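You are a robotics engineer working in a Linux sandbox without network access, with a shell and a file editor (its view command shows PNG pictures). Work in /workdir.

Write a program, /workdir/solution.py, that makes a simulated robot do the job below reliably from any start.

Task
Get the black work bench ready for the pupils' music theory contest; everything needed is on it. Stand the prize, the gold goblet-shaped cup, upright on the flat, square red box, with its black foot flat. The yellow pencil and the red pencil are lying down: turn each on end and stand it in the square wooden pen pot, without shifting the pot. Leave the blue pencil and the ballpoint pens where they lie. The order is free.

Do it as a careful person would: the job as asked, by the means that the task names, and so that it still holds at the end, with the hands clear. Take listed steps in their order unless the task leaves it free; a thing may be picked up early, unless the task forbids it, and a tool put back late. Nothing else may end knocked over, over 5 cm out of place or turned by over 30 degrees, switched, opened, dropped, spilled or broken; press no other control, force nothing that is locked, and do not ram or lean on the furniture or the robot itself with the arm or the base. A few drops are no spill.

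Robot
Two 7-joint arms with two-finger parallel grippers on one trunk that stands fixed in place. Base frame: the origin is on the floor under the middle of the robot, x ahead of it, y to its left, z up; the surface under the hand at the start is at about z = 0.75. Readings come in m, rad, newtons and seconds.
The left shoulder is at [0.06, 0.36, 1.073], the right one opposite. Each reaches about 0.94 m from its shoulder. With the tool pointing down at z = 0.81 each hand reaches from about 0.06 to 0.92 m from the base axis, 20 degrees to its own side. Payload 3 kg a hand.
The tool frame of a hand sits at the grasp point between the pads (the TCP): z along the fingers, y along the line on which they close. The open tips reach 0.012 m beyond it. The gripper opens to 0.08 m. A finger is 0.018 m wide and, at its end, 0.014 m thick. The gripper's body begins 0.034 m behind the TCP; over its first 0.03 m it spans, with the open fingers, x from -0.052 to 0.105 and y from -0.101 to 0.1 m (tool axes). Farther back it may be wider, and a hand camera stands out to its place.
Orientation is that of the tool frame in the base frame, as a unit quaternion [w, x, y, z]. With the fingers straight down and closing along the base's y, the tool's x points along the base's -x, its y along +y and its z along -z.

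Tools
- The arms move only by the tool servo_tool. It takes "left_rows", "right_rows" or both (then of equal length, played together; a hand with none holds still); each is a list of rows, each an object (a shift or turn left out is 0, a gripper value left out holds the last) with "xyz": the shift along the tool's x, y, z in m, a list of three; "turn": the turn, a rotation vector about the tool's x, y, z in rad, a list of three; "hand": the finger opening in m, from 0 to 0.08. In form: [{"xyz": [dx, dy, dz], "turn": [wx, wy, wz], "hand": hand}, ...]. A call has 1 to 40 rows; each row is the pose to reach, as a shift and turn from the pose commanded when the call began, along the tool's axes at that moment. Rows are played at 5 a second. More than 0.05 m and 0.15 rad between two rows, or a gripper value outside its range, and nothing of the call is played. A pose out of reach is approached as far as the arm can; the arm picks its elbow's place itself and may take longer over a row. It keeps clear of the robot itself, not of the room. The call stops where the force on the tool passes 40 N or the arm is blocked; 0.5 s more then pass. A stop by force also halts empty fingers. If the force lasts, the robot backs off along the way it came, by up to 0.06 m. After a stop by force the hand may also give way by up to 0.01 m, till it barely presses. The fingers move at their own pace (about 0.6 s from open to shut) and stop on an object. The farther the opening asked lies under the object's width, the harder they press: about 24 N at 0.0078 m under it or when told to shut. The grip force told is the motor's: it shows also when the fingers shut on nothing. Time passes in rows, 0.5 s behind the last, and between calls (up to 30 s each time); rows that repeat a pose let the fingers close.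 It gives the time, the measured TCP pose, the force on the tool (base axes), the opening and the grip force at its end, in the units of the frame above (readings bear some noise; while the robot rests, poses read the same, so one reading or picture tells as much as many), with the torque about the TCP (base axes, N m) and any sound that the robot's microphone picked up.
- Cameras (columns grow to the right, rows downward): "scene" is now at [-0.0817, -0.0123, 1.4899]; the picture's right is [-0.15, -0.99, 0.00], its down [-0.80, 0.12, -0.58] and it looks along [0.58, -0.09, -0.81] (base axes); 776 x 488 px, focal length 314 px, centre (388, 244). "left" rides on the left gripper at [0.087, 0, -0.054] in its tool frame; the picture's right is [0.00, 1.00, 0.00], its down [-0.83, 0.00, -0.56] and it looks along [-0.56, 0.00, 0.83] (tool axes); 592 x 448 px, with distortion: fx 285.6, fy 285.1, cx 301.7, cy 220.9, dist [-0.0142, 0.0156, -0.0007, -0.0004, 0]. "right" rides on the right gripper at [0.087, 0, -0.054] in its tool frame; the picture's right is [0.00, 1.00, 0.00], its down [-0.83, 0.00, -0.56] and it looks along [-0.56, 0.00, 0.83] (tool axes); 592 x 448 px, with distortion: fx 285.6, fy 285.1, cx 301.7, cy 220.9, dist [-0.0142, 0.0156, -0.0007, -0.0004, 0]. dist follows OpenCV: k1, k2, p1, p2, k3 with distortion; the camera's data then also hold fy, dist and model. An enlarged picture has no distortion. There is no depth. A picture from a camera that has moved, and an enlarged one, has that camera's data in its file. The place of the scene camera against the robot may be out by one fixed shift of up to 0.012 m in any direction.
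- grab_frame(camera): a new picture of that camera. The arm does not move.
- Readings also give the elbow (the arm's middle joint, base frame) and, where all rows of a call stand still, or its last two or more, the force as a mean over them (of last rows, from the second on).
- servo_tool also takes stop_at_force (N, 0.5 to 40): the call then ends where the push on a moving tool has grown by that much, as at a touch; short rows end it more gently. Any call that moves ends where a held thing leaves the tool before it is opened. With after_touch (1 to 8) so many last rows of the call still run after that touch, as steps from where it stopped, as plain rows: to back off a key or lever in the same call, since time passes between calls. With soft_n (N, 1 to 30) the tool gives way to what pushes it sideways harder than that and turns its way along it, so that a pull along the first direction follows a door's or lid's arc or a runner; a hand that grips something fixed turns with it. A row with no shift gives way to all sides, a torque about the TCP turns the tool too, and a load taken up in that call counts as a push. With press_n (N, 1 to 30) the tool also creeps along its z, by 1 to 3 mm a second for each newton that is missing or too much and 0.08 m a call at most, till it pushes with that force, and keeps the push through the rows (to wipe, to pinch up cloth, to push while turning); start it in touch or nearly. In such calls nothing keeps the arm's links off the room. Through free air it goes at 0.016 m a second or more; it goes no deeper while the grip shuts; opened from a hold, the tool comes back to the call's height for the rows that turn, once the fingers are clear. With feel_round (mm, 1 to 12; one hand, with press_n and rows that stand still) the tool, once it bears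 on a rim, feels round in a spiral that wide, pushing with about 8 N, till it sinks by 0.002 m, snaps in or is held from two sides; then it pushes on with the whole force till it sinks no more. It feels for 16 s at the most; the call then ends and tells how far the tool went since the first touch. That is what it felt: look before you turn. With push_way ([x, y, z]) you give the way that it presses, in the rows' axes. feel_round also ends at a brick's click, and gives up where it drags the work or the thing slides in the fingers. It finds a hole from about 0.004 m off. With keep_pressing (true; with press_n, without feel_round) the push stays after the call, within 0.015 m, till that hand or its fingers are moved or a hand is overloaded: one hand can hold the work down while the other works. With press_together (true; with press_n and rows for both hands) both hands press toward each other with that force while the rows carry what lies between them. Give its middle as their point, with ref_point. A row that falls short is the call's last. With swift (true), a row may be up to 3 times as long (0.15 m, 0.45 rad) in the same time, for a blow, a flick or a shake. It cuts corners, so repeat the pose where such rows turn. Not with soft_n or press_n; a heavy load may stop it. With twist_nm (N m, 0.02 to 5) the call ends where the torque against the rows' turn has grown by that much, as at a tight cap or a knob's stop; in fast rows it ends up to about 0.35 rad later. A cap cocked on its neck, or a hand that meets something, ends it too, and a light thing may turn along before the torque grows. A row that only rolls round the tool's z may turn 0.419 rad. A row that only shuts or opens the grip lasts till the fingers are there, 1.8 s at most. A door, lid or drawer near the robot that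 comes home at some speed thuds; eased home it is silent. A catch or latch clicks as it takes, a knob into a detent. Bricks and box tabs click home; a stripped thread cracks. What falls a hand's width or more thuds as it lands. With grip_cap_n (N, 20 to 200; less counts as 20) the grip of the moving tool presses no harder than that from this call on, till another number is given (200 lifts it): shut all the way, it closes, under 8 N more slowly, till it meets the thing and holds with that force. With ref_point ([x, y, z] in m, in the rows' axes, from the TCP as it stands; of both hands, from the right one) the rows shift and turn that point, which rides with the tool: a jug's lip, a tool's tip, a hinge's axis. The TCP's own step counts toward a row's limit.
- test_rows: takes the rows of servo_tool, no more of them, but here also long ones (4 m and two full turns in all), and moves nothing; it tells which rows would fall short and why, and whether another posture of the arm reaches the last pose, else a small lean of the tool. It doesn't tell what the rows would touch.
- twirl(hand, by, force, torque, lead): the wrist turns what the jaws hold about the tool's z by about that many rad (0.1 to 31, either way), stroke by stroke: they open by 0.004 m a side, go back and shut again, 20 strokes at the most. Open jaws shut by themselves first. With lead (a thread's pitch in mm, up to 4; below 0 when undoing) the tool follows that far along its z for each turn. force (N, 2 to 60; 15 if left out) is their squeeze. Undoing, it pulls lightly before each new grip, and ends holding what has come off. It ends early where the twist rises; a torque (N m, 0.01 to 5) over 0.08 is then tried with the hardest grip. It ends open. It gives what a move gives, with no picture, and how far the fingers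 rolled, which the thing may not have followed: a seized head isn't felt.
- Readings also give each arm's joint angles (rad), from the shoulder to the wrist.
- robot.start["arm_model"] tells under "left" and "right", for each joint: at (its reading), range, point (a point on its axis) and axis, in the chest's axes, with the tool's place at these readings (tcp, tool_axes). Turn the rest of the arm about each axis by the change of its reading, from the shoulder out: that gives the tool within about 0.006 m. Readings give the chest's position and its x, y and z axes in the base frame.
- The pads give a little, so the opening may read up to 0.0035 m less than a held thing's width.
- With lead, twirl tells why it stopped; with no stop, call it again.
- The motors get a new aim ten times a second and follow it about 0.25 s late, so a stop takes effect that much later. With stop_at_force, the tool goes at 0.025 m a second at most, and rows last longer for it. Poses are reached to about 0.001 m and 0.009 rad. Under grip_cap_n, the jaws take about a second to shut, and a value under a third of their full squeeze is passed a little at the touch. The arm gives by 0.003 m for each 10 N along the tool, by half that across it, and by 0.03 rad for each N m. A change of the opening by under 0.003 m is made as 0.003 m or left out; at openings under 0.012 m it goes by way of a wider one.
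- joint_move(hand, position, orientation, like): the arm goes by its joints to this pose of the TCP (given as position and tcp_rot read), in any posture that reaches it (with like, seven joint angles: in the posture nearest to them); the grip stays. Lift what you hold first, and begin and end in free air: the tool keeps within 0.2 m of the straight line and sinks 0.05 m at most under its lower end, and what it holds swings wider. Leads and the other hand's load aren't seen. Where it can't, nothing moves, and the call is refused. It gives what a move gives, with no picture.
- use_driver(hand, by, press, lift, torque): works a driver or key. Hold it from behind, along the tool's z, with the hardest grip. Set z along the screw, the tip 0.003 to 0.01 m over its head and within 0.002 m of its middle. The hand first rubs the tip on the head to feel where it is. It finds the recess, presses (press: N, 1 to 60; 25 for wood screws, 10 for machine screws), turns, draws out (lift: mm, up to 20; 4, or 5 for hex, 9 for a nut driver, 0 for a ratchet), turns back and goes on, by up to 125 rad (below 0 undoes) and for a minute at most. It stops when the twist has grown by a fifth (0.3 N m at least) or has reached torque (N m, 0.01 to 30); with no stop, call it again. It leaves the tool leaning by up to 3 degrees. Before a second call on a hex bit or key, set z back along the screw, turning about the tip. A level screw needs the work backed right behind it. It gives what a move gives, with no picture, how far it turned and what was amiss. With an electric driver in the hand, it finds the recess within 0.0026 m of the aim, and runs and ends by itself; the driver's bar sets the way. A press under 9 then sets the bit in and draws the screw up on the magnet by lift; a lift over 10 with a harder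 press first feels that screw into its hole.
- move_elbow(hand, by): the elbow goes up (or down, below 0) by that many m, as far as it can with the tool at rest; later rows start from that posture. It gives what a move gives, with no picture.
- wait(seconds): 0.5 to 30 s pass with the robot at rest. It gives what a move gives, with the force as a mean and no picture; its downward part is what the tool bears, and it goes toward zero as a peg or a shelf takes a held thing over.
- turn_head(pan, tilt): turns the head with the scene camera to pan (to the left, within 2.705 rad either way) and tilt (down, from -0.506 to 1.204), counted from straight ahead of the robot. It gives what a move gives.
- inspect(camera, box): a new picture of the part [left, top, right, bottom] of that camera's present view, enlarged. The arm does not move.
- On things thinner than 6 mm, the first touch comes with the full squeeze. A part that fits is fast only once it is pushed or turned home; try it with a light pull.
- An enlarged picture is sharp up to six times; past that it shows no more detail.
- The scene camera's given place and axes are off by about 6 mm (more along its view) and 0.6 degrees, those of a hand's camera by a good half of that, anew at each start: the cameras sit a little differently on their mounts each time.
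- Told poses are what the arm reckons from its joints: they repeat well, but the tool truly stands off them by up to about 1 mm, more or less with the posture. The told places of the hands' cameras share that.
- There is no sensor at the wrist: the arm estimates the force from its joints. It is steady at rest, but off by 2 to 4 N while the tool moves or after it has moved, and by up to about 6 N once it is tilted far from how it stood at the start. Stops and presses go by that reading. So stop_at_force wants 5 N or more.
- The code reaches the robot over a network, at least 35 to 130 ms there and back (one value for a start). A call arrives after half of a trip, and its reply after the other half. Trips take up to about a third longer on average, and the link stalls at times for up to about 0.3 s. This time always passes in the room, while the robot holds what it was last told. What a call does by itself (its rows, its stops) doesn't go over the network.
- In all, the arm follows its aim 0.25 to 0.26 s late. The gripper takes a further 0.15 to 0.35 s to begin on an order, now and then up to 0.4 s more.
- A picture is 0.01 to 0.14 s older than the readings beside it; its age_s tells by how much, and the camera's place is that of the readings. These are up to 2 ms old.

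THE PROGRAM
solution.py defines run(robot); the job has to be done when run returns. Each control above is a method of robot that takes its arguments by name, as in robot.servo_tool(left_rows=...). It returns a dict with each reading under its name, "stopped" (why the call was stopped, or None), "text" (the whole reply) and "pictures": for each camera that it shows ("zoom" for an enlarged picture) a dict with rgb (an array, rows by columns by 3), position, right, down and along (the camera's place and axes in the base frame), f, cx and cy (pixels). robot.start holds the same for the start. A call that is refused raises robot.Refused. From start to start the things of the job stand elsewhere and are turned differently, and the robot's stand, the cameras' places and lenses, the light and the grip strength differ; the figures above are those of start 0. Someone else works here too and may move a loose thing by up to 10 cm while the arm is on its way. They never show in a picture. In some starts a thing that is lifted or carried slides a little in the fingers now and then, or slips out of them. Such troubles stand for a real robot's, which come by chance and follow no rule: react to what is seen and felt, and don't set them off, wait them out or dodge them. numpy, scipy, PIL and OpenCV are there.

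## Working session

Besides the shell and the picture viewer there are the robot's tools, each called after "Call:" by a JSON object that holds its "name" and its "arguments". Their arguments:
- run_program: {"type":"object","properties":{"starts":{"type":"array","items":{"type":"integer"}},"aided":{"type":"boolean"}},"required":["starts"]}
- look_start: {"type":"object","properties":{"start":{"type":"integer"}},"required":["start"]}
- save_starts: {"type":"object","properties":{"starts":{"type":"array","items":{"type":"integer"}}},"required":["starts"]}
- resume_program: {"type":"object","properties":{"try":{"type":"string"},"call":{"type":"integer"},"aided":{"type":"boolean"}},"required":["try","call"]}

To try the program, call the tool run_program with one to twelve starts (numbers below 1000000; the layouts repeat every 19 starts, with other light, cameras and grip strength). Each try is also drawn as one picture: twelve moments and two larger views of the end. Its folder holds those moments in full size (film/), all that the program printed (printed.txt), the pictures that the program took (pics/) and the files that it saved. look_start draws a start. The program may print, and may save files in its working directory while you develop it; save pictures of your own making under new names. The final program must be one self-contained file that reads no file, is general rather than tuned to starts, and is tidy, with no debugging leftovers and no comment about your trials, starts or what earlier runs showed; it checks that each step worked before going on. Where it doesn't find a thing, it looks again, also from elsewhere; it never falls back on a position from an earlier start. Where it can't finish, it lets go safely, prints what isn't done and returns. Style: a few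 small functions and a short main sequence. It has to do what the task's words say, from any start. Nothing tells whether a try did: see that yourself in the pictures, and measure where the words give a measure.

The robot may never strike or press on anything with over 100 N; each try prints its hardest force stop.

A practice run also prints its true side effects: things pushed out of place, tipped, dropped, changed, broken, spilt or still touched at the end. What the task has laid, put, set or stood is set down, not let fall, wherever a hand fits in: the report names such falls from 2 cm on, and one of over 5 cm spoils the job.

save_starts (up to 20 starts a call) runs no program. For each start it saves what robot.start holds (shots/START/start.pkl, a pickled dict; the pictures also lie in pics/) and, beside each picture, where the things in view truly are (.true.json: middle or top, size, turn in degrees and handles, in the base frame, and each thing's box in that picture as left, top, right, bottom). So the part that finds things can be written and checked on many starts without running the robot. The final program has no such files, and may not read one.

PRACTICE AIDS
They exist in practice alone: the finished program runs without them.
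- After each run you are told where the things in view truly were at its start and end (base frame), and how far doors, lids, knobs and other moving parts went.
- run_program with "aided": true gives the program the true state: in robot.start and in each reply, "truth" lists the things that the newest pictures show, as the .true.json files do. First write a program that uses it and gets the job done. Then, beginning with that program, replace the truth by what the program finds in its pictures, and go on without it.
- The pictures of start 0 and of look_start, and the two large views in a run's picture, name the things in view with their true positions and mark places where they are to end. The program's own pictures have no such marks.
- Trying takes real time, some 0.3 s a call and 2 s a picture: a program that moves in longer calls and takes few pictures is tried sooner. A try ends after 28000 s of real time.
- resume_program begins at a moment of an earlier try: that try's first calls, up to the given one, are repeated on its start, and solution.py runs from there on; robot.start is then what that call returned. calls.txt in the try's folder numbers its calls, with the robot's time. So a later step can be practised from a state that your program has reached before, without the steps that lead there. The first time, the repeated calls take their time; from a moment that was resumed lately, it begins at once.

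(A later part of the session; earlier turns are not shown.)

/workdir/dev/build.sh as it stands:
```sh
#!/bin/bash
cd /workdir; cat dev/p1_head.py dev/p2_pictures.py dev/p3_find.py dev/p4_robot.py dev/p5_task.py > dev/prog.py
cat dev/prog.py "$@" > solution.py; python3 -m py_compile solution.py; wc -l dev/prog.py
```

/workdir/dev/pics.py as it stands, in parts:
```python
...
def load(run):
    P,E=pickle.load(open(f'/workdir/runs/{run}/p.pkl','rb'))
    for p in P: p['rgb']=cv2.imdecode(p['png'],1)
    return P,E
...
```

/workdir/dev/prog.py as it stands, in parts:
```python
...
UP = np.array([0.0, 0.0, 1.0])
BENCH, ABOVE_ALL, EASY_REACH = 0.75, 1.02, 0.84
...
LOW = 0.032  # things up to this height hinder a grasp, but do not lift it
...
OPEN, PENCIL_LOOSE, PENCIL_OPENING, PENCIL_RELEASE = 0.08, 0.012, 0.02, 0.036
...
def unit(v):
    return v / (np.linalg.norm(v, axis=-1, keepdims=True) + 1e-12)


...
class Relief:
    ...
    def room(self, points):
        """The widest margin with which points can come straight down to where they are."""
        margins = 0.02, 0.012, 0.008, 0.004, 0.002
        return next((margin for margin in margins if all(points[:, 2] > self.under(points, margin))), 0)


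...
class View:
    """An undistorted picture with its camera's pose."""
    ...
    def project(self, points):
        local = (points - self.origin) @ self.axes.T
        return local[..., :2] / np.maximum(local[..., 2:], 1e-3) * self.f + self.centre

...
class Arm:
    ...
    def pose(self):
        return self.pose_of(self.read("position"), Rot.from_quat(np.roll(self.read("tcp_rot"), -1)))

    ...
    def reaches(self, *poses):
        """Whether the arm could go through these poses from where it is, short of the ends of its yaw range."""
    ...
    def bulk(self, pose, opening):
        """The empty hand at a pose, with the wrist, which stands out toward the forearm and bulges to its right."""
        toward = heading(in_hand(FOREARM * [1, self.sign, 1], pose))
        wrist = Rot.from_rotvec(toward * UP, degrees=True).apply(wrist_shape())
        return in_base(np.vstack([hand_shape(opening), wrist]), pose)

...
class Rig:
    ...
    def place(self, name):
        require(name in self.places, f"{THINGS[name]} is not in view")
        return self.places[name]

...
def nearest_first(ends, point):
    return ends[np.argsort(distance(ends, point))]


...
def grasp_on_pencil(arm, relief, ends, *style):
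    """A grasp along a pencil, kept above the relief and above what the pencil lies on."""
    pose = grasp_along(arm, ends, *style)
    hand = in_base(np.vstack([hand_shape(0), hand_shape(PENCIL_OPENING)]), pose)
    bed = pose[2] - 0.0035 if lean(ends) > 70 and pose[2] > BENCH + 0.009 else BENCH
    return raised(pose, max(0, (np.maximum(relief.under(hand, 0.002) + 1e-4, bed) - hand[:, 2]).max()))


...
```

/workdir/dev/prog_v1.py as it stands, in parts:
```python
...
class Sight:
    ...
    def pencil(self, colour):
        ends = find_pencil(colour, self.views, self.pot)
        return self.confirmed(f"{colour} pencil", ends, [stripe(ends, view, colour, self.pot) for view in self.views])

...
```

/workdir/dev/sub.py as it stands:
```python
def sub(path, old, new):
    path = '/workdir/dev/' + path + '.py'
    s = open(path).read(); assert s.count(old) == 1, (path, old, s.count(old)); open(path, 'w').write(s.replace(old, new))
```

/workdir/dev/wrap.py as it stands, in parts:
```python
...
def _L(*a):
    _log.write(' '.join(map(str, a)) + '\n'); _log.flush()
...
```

Call:
{"name": "run_program", "arguments": {"starts": [90021,90022,90023,90024,90025,90026,90027,90028,90029,90030]}}

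```text
start 90021: the program ran to its end; ended at 415 s after 266 calls; force stops 0; side effects: none; picture: runs/058_start90021/film.png
truly, at the start (base frame, m): cup trophy middle [0.413, -0.003, 0.85], turned 39.0 degrees; medal box middle [0.391, -0.248, 0.767], turned -68.0 degrees; pencil middle [0.71, 0.202, 0.754], turned -6.0 degrees; pen pot top [0.54, 0.08, 0.755], turned 0.0 degrees; pencil middle [0.71, 0.167, 0.754], turned -2.0 degrees; battery tester test key middle [0.663, -0.17, 0.774], slid to -0.0 (shut 0.0, open 0.003); pen pot middle [0.54, 0.08, 0.795], turned 0.0 degrees; battery tester middle [0.698, -0.17, 0.761], turned -90.0 degrees; air conditioner remote battery cover middle [0.654, -0.01, 0.78], turned to 0.0 degrees (shut 0.0, open 115.0); air conditioner remote timer key middle [0.702, -0.026, 0.774], slid to -0.0 (shut 0.0, open 0.003); mobile phone home key middle [0.666, -0.307, 0.759], slid to -0.0 (shut 0.0, open 0.001); air conditioner remote swing key middle [0.726, -0.026, 0.774], slid to -0.0 (shut 0.0, open 0.003); air conditioner remote cooler key middle [0.702, 0.006, 0.774], slid to -0.0 (shut 0.0, open 0.003); air conditioner remote mode key middle [0.75, -0.026, 0.774], slid to -0.0 (shut 0.0, open 0.003); air conditioner remote warmer key middle [0.726, 0.006, 0.774], slid to -0.0 (shut 0.0, open 0.003); air conditioner remote middle [0.72, -0.01, 0.761], turned -90.0 degrees
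truly, at the end (base frame, m): cup trophy middle [0.389, -0.246, 0.885], turned 39.0 degrees; medal box middle [0.391, -0.248, 0.767], turned -68.0 degrees; pencil middle [0.509, 0.113, 0.835], turned -43.0 degrees; pen pot top [0.54, 0.08, 0.755], turned 0.0 degrees; pencil middle [0.573, 0.109, 0.835], turned -150.0 degrees; label printer power key middle [0.674, -0.444, 0.776], slid to -0.0 (shut 0.0, open 0.003); label printer letter z key middle [0.699, -0.442, 0.776], slid to -0.0 (shut 0.0, open 0.003); label printer letter a key middle [0.717, -0.437, 0.776], slid to -0.0 (shut 0.0, open 0.003); label printer letter q key middle [0.735, -0.432, 0.776], slid to -0.0 (shut 0.0, open 0.003); label printer letter w key middle [0.735, -0.449, 0.776], slid to -0.0 (shut 0.0, open 0.003); mobile phone home key middle [0.666, -0.307, 0.759], slid to -0.0 (shut 0.0, open 0.001); label printer clear key middle [0.674, -0.49, 0.776], slid to -0.0 (shut 0.0, open 0.003); mobile phone middle [0.73, -0.3, 0.754], turned -84.0 degrees; label printer battery cover middle [0.801, -0.455, 0.782], turned to 0.0 degrees (shut 0.0, open 115.0); battery tester test key middle [0.663, -0.17, 0.774], slid to -0.0 (shut 0.0, open 0.003); label printer middle [0.762, -0.51, 0.771], turned -90.0 degrees
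truly, parts that move: battery tester test key slides from 0 (shut) to 3 (open) mm: -0 at the start, -0 to -0 on the way, -0 at the end; air conditioner remote battery cover turns from 0 (shut) to 115 (open) degrees: 0 at the start, 0 to 0 on the way, 0 at the end; air conditioner remote timer key slides from 0 (shut) to 3 (open) mm: -0 at the start, -0 to -0 on the way, -0 at the end; mobile phone home key slides from 0 (shut) to 1 (open) mm: -0 at the start, -0 to -0 on the way, -0 at the end; air conditioner remote swing key slides from 0 (shut) to 3 (open) mm: -0 at the start, -0 to -0 on the way, -0 at the end; air conditioner remote cooler key slides from 0 (shut) to 3 (open) mm: -0 at the start, -0 to -0 on the way, -0 at the end; air conditioner remote mode key slides from 0 (shut) to 3 (open) mm: -0 at the start, -0 to -0 on the way, -0 at the end; air conditioner remote warmer key slides from 0 (shut) to 3 (open) mm: -0 at the start, -0 to -0 on the way, -0 at the end
While placing the red pencil: the planned grasp no longer fits the red pencil
While placing the red pencil: something is in the way of the left hand
While placing the yellow pencil: stopped in row 5 (left hand): the held thing left the tool; the commanded pose is now the measured one
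All in place.

start 90022: the program ran to its end; ended at 447 s after 262 calls; force stops 0; side effects: none; picture: runs/058_start90022/film.png
truly, at the start (base frame, m): cup trophy middle [0.576, -0.12, 0.85], turned 92.0 degrees; medal box middle [0.609, -0.304, 0.767], turned -135.0 degrees; pencil middle [0.76, 0.202, 0.754], turned -6.0 degrees; pen pot top [0.59, 0.08, 0.755], turned 0.0 degrees; pencil middle [0.76, 0.167, 0.754], turned -2.0 degrees; battery tester test key middle [0.713, -0.17, 0.774], slid to -0.0 (shut 0.0, open 0.003); mobile phone home key middle [0.716, -0.307, 0.759], slid to -0.0 (shut 0.0, open 0.001); battery tester middle [0.748, -0.17, 0.761], turned -90.0 degrees; label printer power key middle [0.724, -0.444, 0.776], slid to -0.0 (shut 0.0, open 0.003); mobile phone middle [0.78, -0.3, 0.754], turned -84.0 degrees; battery tester bay spring middle [0.78, -0.145, 0.768], slid to -0.0 (shut 0.0, open 0.003); label printer letter z key middle [0.749, -0.442, 0.776], slid to -0.0 (shut 0.0, open 0.003); label printer letter a key middle [0.767, -0.437, 0.776], slid to -0.0 (shut 0.0, open 0.003); label printer letter x key middle [0.749, -0.459, 0.776], slid to -0.0 (shut 0.0, open 0.003); air conditioner remote battery cover middle [0.704, -0.01, 0.78], turned to 0.0 degrees (shut 0.0, open 115.0); pen pot middle [0.59, 0.08, 0.795], turned 0.0 degrees
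truly, at the end (base frame, m): cup trophy middle [0.606, -0.303, 0.885], turned 92.0 degrees; medal box middle [0.609, -0.304, 0.767], turned -135.0 degrees; pencil middle [0.623, 0.113, 0.835], turned -131.0 degrees; pencil middle [0.557, 0.113, 0.835], turned -52.0 degrees; label printer power key middle [0.724, -0.444, 0.776], slid to -0.0 (shut 0.0, open 0.003); label printer letter z key middle [0.749, -0.442, 0.776], slid to -0.0 (shut 0.0, open 0.003); label printer letter a key middle [0.767, -0.437, 0.776], slid to -0.0 (shut 0.0, open 0.003); mobile phone home key middle [0.716, -0.307, 0.759], slid to -0.0 (shut 0.0, open 0.001); label printer letter s key middle [0.767, -0.454, 0.776], slid to -0.0 (shut 0.0, open 0.003); label printer letter q key middle [0.785, -0.432, 0.776], slid to -0.0 (shut 0.0, open 0.003); label printer clear key middle [0.724, -0.49, 0.776], slid to -0.0 (shut 0.0, open 0.003); label printer letter w key middle [0.785, -0.449, 0.776], slid to -0.0 (shut 0.0, open 0.003); mobile phone middle [0.78, -0.3, 0.754], turned -84.0 degrees; battery tester test key middle [0.713, -0.17, 0.774], slid to -0.0 (shut 0.0, open 0.003); label printer battery cover middle [0.851, -0.455, 0.782], turned to 0.0 degrees (shut 0.0, open 115.0); label printer print key middle [0.724, -0.565, 0.776], slid to -0.0 (shut 0.0, open 0.003)
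truly, parts that move: battery tester test key slides from 0 (shut) to 3 (open) mm: -0 at the start, -0 to -0 on the way, -0 at the end; mobile phone home key slides from 0 (shut) to 1 (open) mm: -0 at the start, -0 to -0 on the way, -0 at the end; label printer power key slides from 0 (shut) to 3 (open) mm: -0 at the start, -0 to -0 on the way, -0 at the end; battery tester bay spring slides from 0 (shut) to 3 (open) mm: -0 at the start, -0 to -0 on the way, -0 at the end; label printer letter z key slides from 0 (shut) to 3 (open) mm: -0 at the start, -0 to -0 on the way, -0 at the end; label printer letter a key slides from 0 (shut) to 3 (open) mm: -0 at the start, -0 to -0 on the way, -0 at the end; label printer letter x key slides from 0 (shut) to 3 (open) mm: -0 at the start, -0 to -0 on the way, -0 at the end; air conditioner remote battery cover turns from 0 (shut) to 115 (open) degrees: 0 at the start, 0 to 0 on the way, 0 at the end
While placing the red pencil: the planned grasp no longer fits the red pencil
While placing the red pencil: something is in the way of the left hand
While placing the red pencil: something is in the way of the left hand
All in place.

start 90023: the program ran to its end; ended at 207 s after 131 calls; force stops 0; side effects: none; picture: runs/058_start90023/film.png
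truly, at the start (base frame, m): cup trophy middle [0.494, -0.011, 0.85], turned -154.0 degrees; medal box middle [0.541, -0.335, 0.767], turned 4.0 degrees; pencil middle [0.76, 0.252, 0.754], turned -6.0 degrees; pencil middle [0.76, 0.217, 0.754], turned -2.0 degrees; pen pot middle [0.59, 0.13, 0.795], turned 0.0 degrees; battery tester test key middle [0.713, -0.12, 0.774], slid to -0.0 (shut 0.0, open 0.003); battery tester middle [0.748, -0.12, 0.761], turned -90.0 degrees; pencil middle [0.76, 0.182, 0.754], turned 2.0 degrees; mobile phone home key middle [0.716, -0.257, 0.759], slid to -0.0 (shut 0.0, open 0.001); air conditioner remote battery cover middle [0.704, 0.04, 0.78], turned to 0.0 degrees (shut 0.0, open 115.0); air conditioner remote timer key middle [0.752, 0.024, 0.774], slid to -0.0 (shut 0.0, open 0.003); air conditioner remote swing key middle [0.776, 0.024, 0.774], slid to -0.0 (shut 0.0, open 0.003); mobile phone middle [0.78, -0.25, 0.754], turned -84.0 degrees; air conditioner remote cooler key middle [0.752, 0.056, 0.774], slid to -0.0 (shut 0.0, open 0.003); air conditioner remote mode key middle [0.8, 0.024, 0.774], slid to -0.0 (shut 0.0, open 0.003); air conditioner remote warmer key middle [0.776, 0.056, 0.774], slid to -0.0 (shut 0.0, open 0.003)
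truly, at the end (base frame, m): cup trophy middle [0.538, -0.334, 0.885], turned -153.0 degrees; medal box middle [0.541, -0.335, 0.767], turned 4.0 degrees; pencil middle [0.557, 0.163, 0.835], turned -51.0 degrees; pencil middle [0.623, 0.163, 0.835], turned -130.0 degrees; label printer power key middle [0.724, -0.394, 0.776], slid to -0.0 (shut 0.0, open 0.003); label printer letter z key middle [0.749, -0.392, 0.776], slid to -0.0 (shut 0.0, open 0.003); label printer letter x key middle [0.749, -0.409, 0.776], slid to -0.0 (shut 0.0, open 0.003); label printer clear key middle [0.724, -0.44, 0.776], slid to -0.0 (shut 0.0, open 0.003); label printer letter a key middle [0.767, -0.387, 0.776], slid to -0.0 (shut 0.0, open 0.003); label printer letter c key middle [0.749, -0.426, 0.776], slid to -0.0 (shut 0.0, open 0.003); label printer letter s key middle [0.767, -0.404, 0.776], slid to -0.0 (shut 0.0, open 0.003); label printer letter v key middle [0.749, -0.443, 0.776], slid to -0.0 (shut 0.0, open 0.003); label printer letter d key middle [0.767, -0.421, 0.776], slid to -0.0 (shut 0.0, open 0.003); label printer letter q key middle [0.785, -0.382, 0.776], slid to -0.0 (shut 0.0, open 0.003); label printer letter w key middle [0.785, -0.399, 0.776], slid to -0.0 (shut 0.0, open 0.003); label printer letter f key middle [0.767, -0.438, 0.776], slid to -0.0 (shut 0.0, open 0.003)
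truly, parts that move: battery tester test key slides from 0 (shut) to 3 (open) mm: -0 at the start, -0 to -0 on the way, -0 at the end; mobile phone home key slides from 0 (shut) to 1 (open) mm: -0 at the start, -0 to -0 on the way, -0 at the end; air conditioner remote battery cover turns from 0 (shut) to 115 (open) degrees: 0 at the start, 0 to 0 on the way, 0 at the end; air conditioner remote timer key slides from 0 (shut) to 3 (open) mm: -0 at the start, -0 to -0 on the way, -0 at the end; air conditioner remote swing key slides from 0 (shut) to 3 (open) mm: -0 at the start, -0 to -0 on the way, -0 at the end; air conditioner remote cooler key slides from 0 (shut) to 3 (open) mm: -0 at the start, -0 to -0 on the way, -0 at the end; air conditioner remote mode key slides from 0 (shut) to 3 (open) mm: -0 at the start, -0 to -0 on the way, -0 at the end; air conditioner remote warmer key slides from 0 (shut) to 3 (open) mm: -0 at the start, -0 to -0 on the way, -0 at the end
All in place.

start 90024: the program ran to its end; ended at 203 s after 131 calls; force stops 0; side effects: none; picture: runs/058_start90024/film.png
truly, at the start (base frame, m): cup trophy middle [0.625, -0.112, 0.85], turned -175.0 degrees; medal box middle [0.455, -0.067, 0.767], turned 70.0 degrees; pencil middle [0.76, 0.152, 0.754], turned -6.0 degrees; pencil middle [0.76, 0.117, 0.754], turned -2.0 degrees; battery tester test key middle [0.713, -0.22, 0.774], slid to -0.0 (shut 0.0, open 0.003); pen pot middle [0.59, 0.03, 0.795], turned 0.0 degrees; air conditioner remote battery cover middle [0.704, -0.06, 0.78], turned to 0.0 degrees (shut 0.0, open 115.0); battery tester middle [0.748, -0.22, 0.761], turned -90.0 degrees; mobile phone home key middle [0.716, -0.357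, 0.759], slid to -0.0 (shut 0.0, open 0.001); air conditioner remote timer key middle [0.752, -0.076, 0.774], slid to -0.0 (shut 0.0, open 0.003); air conditioner remote cooler key middle [0.752, -0.044, 0.774], slid to -0.0 (shut 0.0, open 0.003); air conditioner remote swing key middle [0.776, -0.076, 0.774], slid to -0.0 (shut 0.0, open 0.003); air conditioner remote middle [0.77, -0.06, 0.761], turned -90.0 degrees; air conditioner remote warmer key middle [0.776, -0.044, 0.774], slid to -0.0 (shut 0.0, open 0.003); mobile phone middle [0.78, -0.35, 0.754], turned -84.0 degrees; air conditioner remote mode key middle [0.8, -0.076, 0.774], slid to -0.0 (shut 0.0, open 0.003)
truly, at the end (base frame, m): cup trophy middle [0.452, -0.067, 0.885], turned -175.0 degrees; medal box middle [0.455, -0.067, 0.767], turned 70.0 degrees; pencil middle [0.557, 0.063, 0.835], turned -48.0 degrees; pencil middle [0.623, 0.063, 0.835], turned -136.0 degrees; mobile phone home key middle [0.716, -0.357, 0.759], slid to -0.0 (shut 0.0, open 0.001); label printer power key middle [0.724, -0.494, 0.776], slid to -0.0 (shut 0.0, open 0.003); battery tester test key middle [0.713, -0.22, 0.774], slid to -0.0 (shut 0.0, open 0.003); mobile phone middle [0.78, -0.35, 0.754], turned -84.0 degrees; label printer clear key middle [0.724, -0.54, 0.776], slid to -0.0 (shut 0.0, open 0.003); battery tester middle [0.748, -0.22, 0.761], turned -90.0 degrees; battery tester bay spring middle [0.78, -0.195, 0.768], slid to -0.0 (shut 0.0, open 0.003); label printer battery cover middle [0.851, -0.505, 0.782], turned to 0.0 degrees (shut 0.0, open 115.0); headphones middle [0.622, 0.595, 0.77], turned 100.0 degrees; label printer print key middle [0.724, -0.615, 0.776], slid to -0.0 (shut 0.0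, open 0.003); label printer middle [0.812, -0.56, 0.771], turned -90.0 degrees
truly, parts that move: battery tester test key slides from 0 (shut) to 3 (open) mm: -0 at the start, -0 to -0 on the way, -0 at the end; air conditioner remote battery cover turns from 0 (shut) to 115 (open) degrees: 0 at the start, 0 to 0 on the way, 0 at the end; mobile phone home key slides from 0 (shut) to 1 (open) mm: -0 at the start, -0 to -0 on the way, -0 at the end; air conditioner remote timer key slides from 0 (shut) to 3 (open) mm: -0 at the start, -0 to -0 on the way, -0 at the end; air conditioner remote cooler key slides from 0 (shut) to 3 (open) mm: -0 at the start, -0 to -0 on the way, -0 at the end; air conditioner remote swing key slides from 0 (shut) to 3 (open) mm: -0 at the start, -0 to -0 on the way, -0 at the end; air conditioner remote warmer key slides from 0 (shut) to 3 (open) mm: -0 at the start, -0 to -0 on the way, -0 at the end; air conditioner remote mode key slides from 0 (shut) to 3 (open) mm: -0 at the start, -0 to -0 on the way, -0 at the end
All in place.

start 90025: the program ran to its end; ended at 190 s after 124 calls; force stops 0; side effects: none; picture: runs/058_start90025/film.png
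truly, at the start (base frame, m): cup trophy middle [0.576, -0.104, 0.85], turned -153.0 degrees; medal box middle [0.508, -0.267, 0.767], turned 85.0 degrees; pencil middle [0.76, 0.152, 0.754], turned -6.0 degrees; pencil middle [0.76, 0.117, 0.754], turned -2.0 degrees; pen pot middle [0.59, 0.03, 0.795], turned 0.0 degrees; battery tester test key middle [0.713, -0.22, 0.774], slid to -0.0 (shut 0.0, open 0.003); air conditioner remote battery cover middle [0.704, -0.06, 0.78], turned to 0.0 degrees (shut 0.0, open 115.0); battery tester middle [0.748, -0.22, 0.761], turned -90.0 degrees; mobile phone home key middle [0.716, -0.357, 0.759], slid to -0.0 (shut 0.0, open 0.001); air conditioner remote timer key middle [0.752, -0.076, 0.774], slid to -0.0 (shut 0.0, open 0.003); air conditioner remote cooler key middle [0.752, -0.044, 0.774], slid to -0.0 (shut 0.0, open 0.003); air conditioner remote swing key middle [0.776, -0.076, 0.774], slid to -0.0 (shut 0.0, open 0.003); pencil middle [0.76, 0.082, 0.754], turned 2.0 degrees
truly, at the end (base frame, m): cup trophy middle [0.505, -0.268, 0.885], turned -153.0 degrees; medal box middle [0.508, -0.267, 0.767], turned 85.0 degrees; pencil middle [0.557, 0.063, 0.835], turned -46.0 degrees; pencil middle [0.623, 0.06, 0.835], turned -132.0 degrees; mobile phone home key middle [0.716, -0.357, 0.759], slid to -0.0 (shut 0.0, open 0.001); label printer power key middle [0.724, -0.494, 0.776], slid to -0.0 (shut 0.0, open 0.003); battery tester test key middle [0.713, -0.22, 0.774], slid to -0.0 (shut 0.0, open 0.003); mobile phone middle [0.78, -0.35, 0.754], turned -84.0 degrees; label printer clear key middle [0.724, -0.54, 0.776], slid to -0.0 (shut 0.0, open 0.003); battery tester middle [0.748, -0.22, 0.761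], turned -90.0 degrees; battery tester bay spring middle [0.78, -0.195, 0.768], slid to -0.0 (shut 0.0, open 0.003); label printer battery cover middle [0.851, -0.505, 0.782], turned to 0.0 degrees (shut 0.0, open 115.0); headphones middle [0.622, 0.595, 0.77], turned 100.0 degrees; label printer print key middle [0.724, -0.615, 0.776], slid to -0.0 (shut 0.0, open 0.003); label printer middle [0.812, -0.56, 0.771], turned -90.0 degrees
truly, parts that move: battery tester test key slides from 0 (shut) to 3 (open) mm: -0 at the start, -0 to -0 on the way, -0 at the end; air conditioner remote battery cover turns from 0 (shut) to 115 (open) degrees: 0 at the start, 0 to 0 on the way, 0 at the end; mobile phone home key slides from 0 (shut) to 1 (open) mm: -0 at the start, -0 to -0 on the way, -0 at the end; air conditioner remote timer key slides from 0 (shut) to 3 (open) mm: -0 at the start, -0 to -0 on the way, -0 at the end; air conditioner remote cooler key slides from 0 (shut) to 3 (open) mm: -0 at the start, -0 to -0 on the way, -0 at the end; air conditioner remote swing key slides from 0 (shut) to 3 (open) mm: -0 at the start, -0 to -0 on the way, -0 at the end; label printer power key slides from 0 (shut) to 3 (open) mm: -0 at the start, -0 to -0 on the way, -0 at the end; label printer letter z key slides from 0 (shut) to 3 (open) mm: -0 at the start, -0 to -0 on the way, -0 at the end
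All in place.

start 90026: the program ran to its end; ended at 198 s after 130 calls; force stops 0; side effects: none; picture: runs/058_start90026/film.png
truly, at the start (base frame, m): cup trophy middle [0.652, -0.22, 0.85], turned -108.0 degrees; medal box middle [0.491, -0.254, 0.767], turned -3.0 degrees; pencil middle [0.81, 0.252, 0.754], turned -6.0 degrees; pencil middle [0.81, 0.217, 0.754], turned -2.0 degrees; mobile phone home key middle [0.766, -0.257, 0.759], slid to -0.0 (shut 0.0, open 0.001); pen pot middle [0.64, 0.13, 0.795], turned 0.0 degrees; battery tester test key middle [0.763, -0.12, 0.774], slid to -0.0 (shut 0.0, open 0.003); label printer power key middle [0.774, -0.394, 0.776], slid to -0.0 (shut 0.0, open 0.003); label printer letter z key middle [0.799, -0.392, 0.776], slid to -0.0 (shut 0.0, open 0.003); battery tester middle [0.798, -0.12, 0.761], turned -90.0 degrees; mobile phone middle [0.83, -0.25, 0.754], turned -84.0 degrees; label printer letter x key middle [0.799, -0.409, 0.776], slid to -0.0 (shut 0.0, open 0.003); label printer letter a key middle [0.817, -0.387, 0.776], slid to -0.0 (shut 0.0, open 0.003); label printer clear key middle [0.774, -0.44, 0.776], slid to -0.0 (shut 0.0, open 0.003); label printer letter s key middle [0.817, -0.404, 0.776], slid to -0.0 (shut 0.0, open 0.003); label printer letter c key middle [0.799, -0.426, 0.776], slid to -0.0 (shut 0.0, open 0.003)
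truly, at the end (base frame, m): cup trophy middle [0.489, -0.252, 0.885], turned -108.0 degrees; medal box middle [0.491, -0.254, 0.767], turned -3.0 degrees; pencil middle [0.607, 0.163, 0.835], turned -54.0 degrees; pen pot top [0.64, 0.13, 0.755], turned 0.0 degrees; pencil middle [0.673, 0.163, 0.835], turned -128.0 degrees; label printer power key middle [0.774, -0.394, 0.776], slid to -0.0 (shut 0.0, open 0.003); label printer clear key middle [0.774, -0.44, 0.776], slid to -0.0 (shut 0.0, open 0.003); label printer letter z key middle [0.799, -0.392, 0.776], slid to -0.0 (shut 0.0, open 0.003); label printer letter x key middle [0.799, -0.409, 0.776], slid to -0.0 (shut 0.0, open 0.003); label printer letter c key middle [0.799, -0.426, 0.776], slid to -0.0 (shut 0.0, open 0.003); label printer letter a key middle [0.817, -0.387, 0.776], slid to -0.0 (shut 0.0, open 0.003); label printer letter v key middle [0.799, -0.443, 0.776], slid to -0.0 (shut 0.0, open 0.003); label printer letter s key middle [0.817, -0.404, 0.776], slid to -0.0 (shut 0.0, open 0.003); label printer letter d key middle [0.817, -0.421, 0.776], slid to -0.0 (shut 0.0, open 0.003); label printer letter f key middle [0.817, -0.438, 0.776], slid to -0.0 (shut 0.0, open 0.003); label printer letter q key middle [0.835, -0.382, 0.776], slid to -0.0 (shut 0.0, open 0.003)
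truly, parts that move: mobile phone home key slides from 0 (shut) to 1 (open) mm: -0 at the start, -0 to -0 on the way, -0 at the end; battery tester test key slides from 0 (shut) to 3 (open) mm: -0 at the start, -0 to -0 on the way, -0 at the end; label printer power key slides from 0 (shut) to 3 (open) mm: -0 at the start, -0 to -0 on the way, -0 at the end; label printer letter z key slides from 0 (shut) to 3 (open) mm: -0 at the start, -0 to -0 on the way, -0 at the end; label printer letter x key slides from 0 (shut) to 3 (open) mm: -0 at the start, -0 to -0 on the way, -0 at the end; label printer letter a key slides from 0 (shut) to 3 (open) mm: -0 at the start, -0 to -0 on the way, -0 at the end; label printer clear key slides from 0 (shut) to 3 (open) mm: -0 at the start, -0 to -0 on the way, -0 at the end; label printer letter s key slides from 0 (shut) to 3 (open) mm: -0 at the start, -0 to -0 on the way, -0 at the end
All in place.

start 90027: the program ran to its end; ended at 340 s after 218 calls; force stops 0; side effects: none; picture: runs/058_start90027/film.png
truly, at the start (base frame, m): cup trophy middle [0.444, -0.221, 0.85], turned -68.0 degrees; medal box middle [0.608, -0.102, 0.767], turned 148.0 degrees; pencil middle [0.76, 0.202, 0.754], turned -6.0 degrees; pen pot top [0.59, 0.08, 0.755], turned 0.0 degrees; pencil middle [0.76, 0.167, 0.754], turned -2.0 degrees; battery tester test key middle [0.713, -0.17, 0.774], slid to -0.0 (shut 0.0, open 0.003); mobile phone home key middle [0.716, -0.307, 0.759], slid to -0.0 (shut 0.0, open 0.001); battery tester middle [0.748, -0.17, 0.761], turned -90.0 degrees; mobile phone middle [0.78, -0.3, 0.754], turned -84.0 degrees; label printer power key middle [0.724, -0.444, 0.776],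 slid to -0.0 (shut 0.0, open 0.003); battery tester bay spring middle [0.78, -0.145, 0.768], slid to -0.0 (shut 0.0, open 0.003); label printer letter z key middle [0.749, -0.442, 0.776], slid to -0.0 (shut 0.0, open 0.003); label printer letter a key middle [0.767, -0.437, 0.776], slid to -0.0 (shut 0.0, open 0.003); pen pot middle [0.59, 0.08, 0.795], turned 0.0 degrees; label printer letter x key middle [0.749, -0.459, 0.776], slid to -0.0 (shut 0.0, open 0.003); label printer letter q key middle [0.785, -0.432, 0.776], slid to -0.0 (shut 0.0, open 0.003)
truly, at the end (base frame, m): cup trophy middle [0.606, -0.1, 0.885], turned -67.0 degrees; medal box middle [0.608, -0.102, 0.767], turned 148.0 degrees; pencil middle [0.557, 0.113, 0.835], turned 134.0 degrees; pencil middle [0.623, 0.113, 0.835], turned -141.0 degrees; label printer power key middle [0.724, -0.444, 0.776], slid to -0.0 (shut 0.0, open 0.003); label printer letter z key middle [0.749, -0.442, 0.776], slid to -0.0 (shut 0.0, open 0.003); label printer letter a key middle [0.767, -0.437, 0.776], slid to -0.0 (shut 0.0, open 0.003); mobile phone home key middle [0.716, -0.307, 0.759], slid to -0.0 (shut 0.0, open 0.001); label printer letter q key middle [0.785, -0.432, 0.776], slid to -0.0 (shut 0.0, open 0.003); label printer clear key middle [0.724, -0.49, 0.776], slid to -0.0 (shut 0.0, open 0.003); label printer letter w key middle [0.785, -0.449, 0.776], slid to -0.0 (shut 0.0, open 0.003); mobile phone middle [0.78, -0.3, 0.754], turned -84.0 degrees; battery tester test key middle [0.713, -0.17, 0.774], slid to -0.0 (shut 0.0, open 0.003); label printer battery cover middle [0.851, -0.455, 0.782], turned to 0.0 degrees (shut 0.0, open 115.0); label printer print key middle [0.724, -0.565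, 0.776], slid to -0.0 (shut 0.0, open 0.003); label printer middle [0.812, -0.51, 0.771], turned -90.0 degrees
truly, parts that move: battery tester test key slides from 0 (shut) to 3 (open) mm: -0 at the start, -0 to -0 on the way, -0 at the end; mobile phone home key slides from 0 (shut) to 1 (open) mm: -0 at the start, -0 to -0 on the way, -0 at the end; label printer power key slides from 0 (shut) to 3 (open) mm: -0 at the start, -0 to -0 on the way, -0 at the end; battery tester bay spring slides from 0 (shut) to 3 (open) mm: -0 at the start, -0 to -0 on the way, -0 at the end; label printer letter z key slides from 0 (shut) to 3 (open) mm: -0 at the start, -0 to -0 on the way, -0 at the end; label printer letter a key slides from 0 (shut) to 3 (open) mm: -0 at the start, -0 to -0 on the way, -0 at the end; label printer letter x key slides from 0 (shut) to 3 (open) mm: -0 at the start, -0 to -0 on the way, -0 at the end; label printer letter q key slides from 0 (shut) to 3 (open) mm: -0 at the start, -0 to -0 on the way, -0 at the end
While placing the yellow pencil: stopped in row 4 (left hand): the held thing left the tool; the commanded pose is now the measured one
While placing the yellow pencil: stopped in row 8 (left hand): the held thing left the tool; the commanded pose is now the measured one
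All in place.

start 90028: the program ran to its end; ended at 365 s after 234 calls; force stops 0; side effects: none; picture: runs/058_start90028/film.png
truly, at the start (base frame, m): cup trophy middle [0.559, -0.191, 0.85], turned 151.0 degrees; medal box middle [0.667, -0.356, 0.767], turned 124.0 degrees; pencil middle [0.81, 0.252, 0.754], turned -6.0 degrees; pencil middle [0.81, 0.217, 0.754], turned -2.0 degrees; pen pot middle [0.64, 0.13, 0.795], turned 0.0 degrees; air conditioner remote battery cover middle [0.754, 0.04, 0.78], turned to 0.0 degrees (shut 0.0, open 115.0); mobile phone home key middle [0.766, -0.257, 0.759], slid to -0.0 (shut 0.0, open 0.001); pencil middle [0.81, 0.182, 0.754], turned 2.0 degrees
truly, at the end (base frame, m): cup trophy middle [0.665, -0.356, 0.885], turned 151.0 degrees; medal box middle [0.667, -0.356, 0.767], turned 124.0 degrees; pencil middle [0.607, 0.163, 0.835], turned -52.0 degrees; pencil middle [0.673, 0.163, 0.834], turned 57.0 degrees; label printer power key middle [0.774, -0.394, 0.776], slid to -0.0 (shut 0.0, open 0.003); label printer clear key middle [0.774, -0.44, 0.776], slid to -0.0 (shut 0.0, open 0.003); label printer letter z key middle [0.799, -0.392, 0.776], slid to -0.0 (shut 0.0, open 0.003); label printer letter x key middle [0.799, -0.409, 0.776], slid to -0.0 (shut 0.0, open 0.003); label printer letter c key middle [0.799, -0.426, 0.776], slid to -0.0 (shut 0.0, open 0.003); label printer letter a key middle [0.817, -0.387, 0.776], slid to -0.0 (shut 0.0, open 0.003); label printer letter v key middle [0.799, -0.443, 0.776], slid to -0.0 (shut 0.0, open 0.003); label printer letter s key middle [0.817, -0.404, 0.776], slid to -0.0 (shut 0.0, open 0.003); label printer letter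 d key middle [0.817, -0.421, 0.776], slid to -0.0 (shut 0.0, open 0.003); label printer letter f key middle [0.817, -0.438, 0.776], slid to -0.0 (shut 0.0, open 0.003); label printer letter q key middle [0.835, -0.382, 0.776], slid to -0.0 (shut 0.0, open 0.003); label printer letter w key middle [0.835, -0.399, 0.776], slid to -0.0 (shut 0.0, open 0.003)
truly, parts that move: air conditioner remote battery cover turns from 0 (shut) to 115 (open) degrees: 0 at the start, 0 to 0 on the way, 0 at the end; mobile phone home key slides from 0 (shut) to 1 (open) mm: -0 at the start, -0 to -0 on the way, -0 at the end; label printer power key slides from 0 (shut) to 3 (open) mm: -0 at the start, -0 to -0 on the way, -0 at the end; label printer clear key slides from 0 (shut) to 3 (open) mm: -0 at the start, -0 to -0 on the way, -0 at the end; label printer letter z key slides from 0 (shut) to 3 (open) mm: -0 at the start, -0 to -0 on the way, -0 at the end; label printer letter x key slides from 0 (shut) to 3 (open) mm: -0 at the start, -0 to -0 on the way, -0 at the end; label printer letter c key slides from 0 (shut) to 3 (open) mm: -0 at the start, -0 to -0 on the way, -0 at the end; label printer letter a key slides from 0 (shut) to 3 (open) mm: -0 at the start, -0 to -0 on the way, -0 at the end
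While placing the red pencil: the planned grasp no longer fits the red pencil
While placing the red pencil: something is in the way of the left hand
All in place.

start 90029: the program ran to its end; ended at 203 s after 131 calls; force stops 0; side effects: none; picture: runs/058_start90029/film.png
truly, at the start (base frame, m): cup trophy middle [0.422, -0.07, 0.85], turned -131.0 degrees; medal box middle [0.584, -0.435, 0.767], turned -167.0 degrees; pencil middle [0.71, 0.152, 0.754], turned -6.0 degrees; pencil middle [0.71, 0.117, 0.754], turned -2.0 degrees; pen pot middle [0.54, 0.03, 0.795], turned 0.0 degrees; pencil middle [0.71, 0.082, 0.754], turned 2.0 degrees; battery tester test key middle [0.663, -0.22, 0.774], slid to -0.0 (shut 0.0, open 0.003); air conditioner remote cooler key middle [0.702, -0.044, 0.774], slid to -0.0 (shut 0.0, open 0.003); air conditioner remote battery cover middle [0.654, -0.06, 0.78], turned to 0.0 degrees (shut 0.0, open 115.0); air conditioner remote warmer key middle [0.726, -0.044, 0.774], slid to -0.0 (shut 0.0, open 0.003); pencil eraser middle [0.87, 0.12, 0.756], turned 20.0 degrees; air conditioner remote power key middle [0.75, -0.044, 0.774], slid to -0.0 (shut 0.0, open 0.003); mobile phone home key middle [0.666, -0.357, 0.759], slid to -0.0 (shut 0.0, open 0.001); air conditioner remote timer key middle [0.702, -0.076, 0.774], slid to -0.0 (shut 0.0, open 0.003); battery tester middle [0.698, -0.22, 0.761], turned -90.0 degrees; air conditioner remote middle [0.72, -0.06, 0.761], turned -90.0 degrees
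truly, at the end (base frame, m): cup trophy middle [0.581, -0.434, 0.885], turned -135.0 degrees; medal box middle [0.584, -0.435, 0.767], turned -167.0 degrees; pencil middle [0.507, 0.063, 0.835], turned -39.0 degrees; pencil middle [0.573, 0.063, 0.835], turned -135.0 degrees; mobile phone home key middle [0.666, -0.357, 0.759], slid to -0.0 (shut 0.0, open 0.001); mobile phone middle [0.73, -0.35, 0.754], turned -84.0 degrees; battery tester test key middle [0.663, -0.22, 0.774], slid to -0.0 (shut 0.0, open 0.003); battery tester middle [0.698, -0.22, 0.761], turned -90.0 degrees; label printer clear key middle [0.674, -0.54, 0.776], slid to -0.0 (shut 0.0, open 0.003); label printer battery cover middle [0.801, -0.505, 0.782], turned to 0.0 degrees (shut 0.0, open 115.0); battery tester bay spring middle [0.73, -0.195, 0.768], slid to -0.0 (shut 0.0, open 0.003); label printer middle [0.762, -0.56, 0.771], turned -90.0 degrees; label printer print key middle [0.674, -0.615, 0.776], slid to -0.0 (shut 0.0, open 0.003); headphones middle [0.572, 0.595, 0.77], turned 100.0 degrees
truly, parts that move: battery tester test key slides from 0 (shut) to 3 (open) mm: -0 at the start, -0 to -0 on the way, -0 at the end; air conditioner remote cooler key slides from 0 (shut) to 3 (open) mm: -0 at the start, -0 to -0 on the way, -0 at the end; air conditioner remote battery cover turns from 0 (shut) to 115 (open) degrees: 0 at the start, 0 to 0 on the way, 0 at the end; air conditioner remote warmer key slides from 0 (shut) to 3 (open) mm: -0 at the start, -0 to -0 on the way, -0 at the end; air conditioner remote power key slides from 0 (shut) to 3 (open) mm: -0 at the start, -0 to -0 on the way, -0 at the end; mobile phone home key slides from 0 (shut) to 1 (open) mm: -0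 at the start, -0 to -0 on the way, -0 at the end; air conditioner remote timer key slides from 0 (shut) to 3 (open) mm: -0 at the start, -0 to -0 on the way, -0 at the end; air conditioner remote swing key slides from 0 (shut) to 3 (open) mm: -0 at the start, -0 to -0 on the way, -0 at the end
All in place.

start 90030: the program ran to its end; ended at 462 s after 291 calls; force stops 0; side effects: none; picture: runs/058_start90030/film.png
truly, at the start (base frame, m): cup trophy middle [0.487, -0.071, 0.85], turned -84.0 degrees; medal box middle [0.483, -0.27, 0.767], turned 0.0 degrees; pencil middle [0.71, 0.152, 0.754], turned -6.0 degrees; pencil middle [0.71, 0.117, 0.754], turned -2.0 degrees; pen pot middle [0.54, 0.03, 0.795], turned 0.0 degrees; battery tester test key middle [0.663, -0.22, 0.774], slid to -0.0 (shut 0.0, open 0.003); air conditioner remote battery cover middle [0.654, -0.06, 0.78], turned to 0.0 degrees (shut 0.0, open 115.0); pencil middle [0.71, 0.082, 0.754], turned 2.0 degrees; air conditioner remote timer key middle [0.702, -0.076, 0.774], slid to -0.0 (shut 0.0, open 0.003); battery tester middle [0.698, -0.22, 0.761], turned -90.0 degrees; air conditioner remote cooler key middle [0.702, -0.044, 0.774], slid to -0.0 (shut 0.0, open 0.003); battery tester bay spring middle [0.73, -0.195, 0.768], slid to -0.0 (shut 0.0, open 0.003); air conditioner remote swing key middle [0.726, -0.076, 0.774], slid to -0.0 (shut 0.0, open 0.003); air conditioner remote warmer key middle [0.726, -0.044, 0.774], slid to -0.0 (shut 0.0, open 0.003); air conditioner remote middle [0.72, -0.06, 0.761], turned -90.0 degrees; pencil eraser middle [0.87, 0.12, 0.756], turned 20.0 degrees
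truly, at the end (base frame, m): cup trophy middle [0.481, -0.27, 0.885], turned -84.0 degrees; medal box middle [0.483, -0.27, 0.767], turned 0.0 degrees; pencil middle [0.573, 0.063, 0.835], turned -126.0 degrees; pencil middle [0.507, 0.058, 0.835], turned -18.0 degrees; mobile phone home key middle [0.666, -0.357, 0.759], slid to -0.0 (shut 0.0, open 0.001); label printer power key middle [0.674, -0.494, 0.776], slid to -0.0 (shut 0.0, open 0.003); battery tester test key middle [0.663, -0.22, 0.774], slid to -0.0 (shut 0.0, open 0.003); mobile phone middle [0.73, -0.35, 0.754], turned -84.0 degrees; battery tester middle [0.698, -0.22, 0.761], turned -90.0 degrees; label printer clear key middle [0.674, -0.54, 0.776], slid to -0.0 (shut 0.0, open 0.003); label printer battery cover middle [0.801, -0.505, 0.782], turned to 0.0 degrees (shut 0.0, open 115.0); battery tester bay spring middle [0.73, -0.195, 0.768], slid to -0.0 (shut 0.0, open 0.003); label printer middle [0.762, -0.56, 0.771], turned -90.0 degrees; headphones middle [0.572, 0.595, 0.77], turned 100.0 degrees; label printer print key middle [0.674, -0.615, 0.776], slid to -0.0 (shut 0.0, open 0.003)
truly, parts that move: battery tester test key slides from 0 (shut) to 3 (open) mm: -0 at the start, -0 to -0 on the way, -0 at the end; air conditioner remote battery cover turns from 0 (shut) to 115 (open) degrees: 0 at the start, 0 to 0 on the way, 0 at the end; air conditioner remote timer key slides from 0 (shut) to 3 (open) mm: -0 at the start, -0 to -0 on the way, -0 at the end; air conditioner remote cooler key slides from 0 (shut) to 3 (open) mm: -0 at the start, -0 to -0 on the way, -0 at the end; battery tester bay spring slides from 0 (shut) to 3 (open) mm: -0 at the start, -0 to -0 on the way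, -0 at the end; air conditioner remote swing key slides from 0 (shut) to 3 (open) mm: -0 at the start, -0 to -0 on the way, -0 at the end; air conditioner remote warmer key slides from 0 (shut) to 3 (open) mm: -0 at the start, -0 to -0 on the way, -0 at the end; air conditioner remote mode key slides from 0 (shut) to 3 (open) mm: -0 at the start, -0 to -0 on the way, -0 at the end
While placing the red pencil: the planned grasp no longer fits the red pencil
While placing the red pencil: something is in the way of the left hand
While placing the red pencil: something is in the way of the left hand
All in place.
```

```bash
cd /workdir; ls runs/058_start90022 runs/058_start90022/pics | head -30; cat dev/pics.py; ls runs/058_start90022/pics | tail -4; cat runs/058_start90022/pics/$(ls runs/058_start90022/pics | grep json | tail -1) | head -c 700
```

```text
runs/058_start90022:
calls.txt
film
film.png
pics
printed.txt
solution.py

runs/058_start90022/pics:
000_left.json
000_left.png
000_right.json
000_right.png
000_scene.json
000_scene.png
008_zoom.json
008_zoom.png
010_zoom.json
010_zoom.png
013_zoom.json
013_zoom.png
015_zoom.json
015_zoom.png
018_zoom.json
018_zoom.png
020_zoom.json
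020_zoom.png
023_zoom.json
023_zoom.png
025_zoom.json
import pickle,cv2,numpy as np,sys
def load(run):
    P,E=pickle.load(open(f'/workdir/runs/{run}/p.pkl','rb'))
    for p in P: p['rgb']=cv2.imdecode(p['png'],1)
    return P,E
def views(run,idx,PE=None):
    import prog
    P,E=PE or load(run); out=[]
    for i in idx:
        e=[x for n,x in E if n<=i+9]; e=(e[-1] if e else E[0][1])
        out.append(prog.View(P[i]['cam'],P[i],e[P[i]['cam']]))
    return out
if __name__=='__main__':
    P,E=load(sys.argv[1]); ims=[cv2.resize(P[int(i)]['rgb'],(560,420),interpolation=cv2.INTER_AREA) for i in sys.argv[2:]]
    while len(ims)%3: ims.append(ims[0]*0)
    cv2.imwrite('/tmp/a.png',np.vstack([np.hstack(ims[k:k+3]) for k in range(0,len(ims),3)])[...,::-1])
300_zoom.json
300_zoom.png
301_zoom.json
301_zoom.png
{"position": [0.6589, -0.4521, 1.1753], "right": [-1.0, 0.0054, -0.0004], "down": [0.004, 0.7741, 0.633], "along": [0.0037, 0.633, -0.7742], "f": 285.9, "cx": 301.0, "cy": 221.7, "age_s": 0.042}
```

```bash
cd /workdir; cat > dev/blue.py <<'E'
# top-down crops of the pencil area, from the same parked left-camera pose, first and last
import sys,glob,json,cv2,numpy as np
sys.path.insert(0,'/workdir/dev'); import prog
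rows=[[],[]]
for run in sys.argv[1:]:
    fs=[f for f in sorted(glob.glob(f'/workdir/runs/{run}/pics/*zoom.json')) if np.linalg.norm(np.array(json.load(open(f))['position'])-[0.659,0.452,1.175])<0.01]
    for k,f in enumerate((fs[0],fs[-1])):
        p=json.load(open(f)); im=cv2.imread(f[:-4]+'png'); p['rgb']=im[...,::-1].copy()
        v=prog.View('left',p,np.zeros(6))
        y,x=np.meshgrid(np.arange(0.28,0.02,-0.001),np.arange(0.95,0.58,-0.001))
        o=cv2.remap(im,v.project(np.dstack([x,y,0*x+0.754])).astype(np.float32),None,cv2.INTER_CUBIC)
        o=np.uint8(255*(o/255)**0.7); o[::20,::20]=255
        cv2.putText(o,run[-5:]+(' start',' end')[k],(3,14),0,0.5,(255,255,255)); rows[k].append(o)
cv2.imwrite('/tmp/blue.png',np.vstack([np.hstack(r) for r in rows]))
E
python3 dev/blue.py 058_start90021 058_start90022 058_start90027 058_start90028 058_start90030
```

```text
(no output)
```

View /tmp/blue.png

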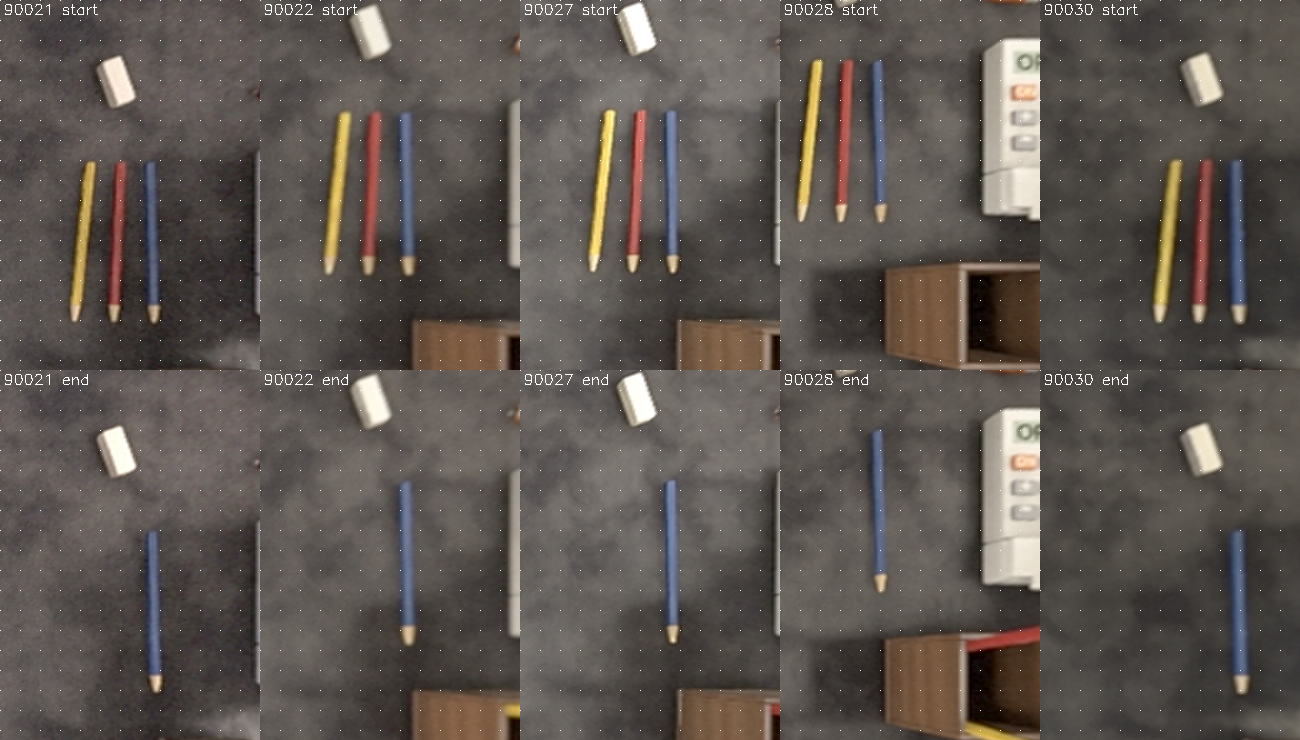

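```bash
cd /workdir/dev; python3 - <<'E'
from sub import sub
sub('p5_task', '''        pose, (inset, slant, side) = grasp_on_pencil(arm, tall, ends, *style), style
''', '''        pose, (inset, slant, _) = grasp_on_pencil(arm, tall, ends, *style), style
''')
sub('p5_task', "- 3000 * min(relief.room(hand), 0.004) - 500", "- 12 * np.tanh(relief.room(hand) / 0.003) - 500")
sub('p5_task', '''    """The best grasp from which the arm also reaches the pot."""
    relief, tall = rig.relief(but=name), rig.relief(but=name, over=LOW)
''', '''    """The best grasp from which the arm also reaches the pot; one that may graze a low thing only if nudges fail."""
    relief, tall = rig.relief(but=name), rig.relief(but=name, over=LOW)
    may_graze = rig.attempts[name] > 4 or not lies_flat(rig.place(name))
''')
sub('p5_task', '''        if arm.reaches(*way):
''', '''        if (may_graze or relief.room(arm.bulk(pose, PENCIL_OPENING))) and arm.reaches(*way):
''')
sub('p5_task', '''def corners_of_pot(''', '''def lies_flat(pencil):
    return pencil[0, 2] < BENCH + 0.025


def corners_of_pot(''')
sub('p5_task', "if rig.place(name)[0, 2] < BENCH + 0.025:", "if lies_flat(rig.place(name)):")
sub('p5_task', "(0.015, 0.025, 0.045)", "(0.012, 0.024, 0.042)")
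sub('p5_task', "way, run_up = (across, 0.0055) if tilt else (unit(across - np.sign(spot) * along), 0.035)",
 "way, run_up, gap = (across, 0.0055, 0.0035) if tilt else (unit(across - np.sign(spot) * along), 0.035, 0.01)")
sub('p5_task', "length - 0.01, 8)", "length - gap, 8)")
E
cat >> wrap.py <<'E'
_cg = choose_grasp
def choose_grasp(rig, arm, name):
    relief, tall = rig.relief(but=name), rig.relief(but=name, over=LOW); near = nearest_first(rig.place(name), 0 * UP)
    _L('ROOM near', [relief.room(arm.bulk(grasp_on_pencil(arm, tall, near, i, 15, 1), PENCIL_OPENING)) for i in (0.004, 0.012, 0.026)])
    ends, style = _cg(rig, arm, name); pose = grasp_on_pencil(arm, tall, ends, *style)
    _L('GRASP', pose[:3], style, 'room', relief.room(arm.bulk(pose, PENCIL_OPENING)), tall.room(arm.bulk(pose, PENCIL_OPENING))); return ends, style
E
cd ..; dev/build.sh dev/wrap.py; awk 'length>120' dev/prog.py
```

```text
1020 dev/prog.py
```

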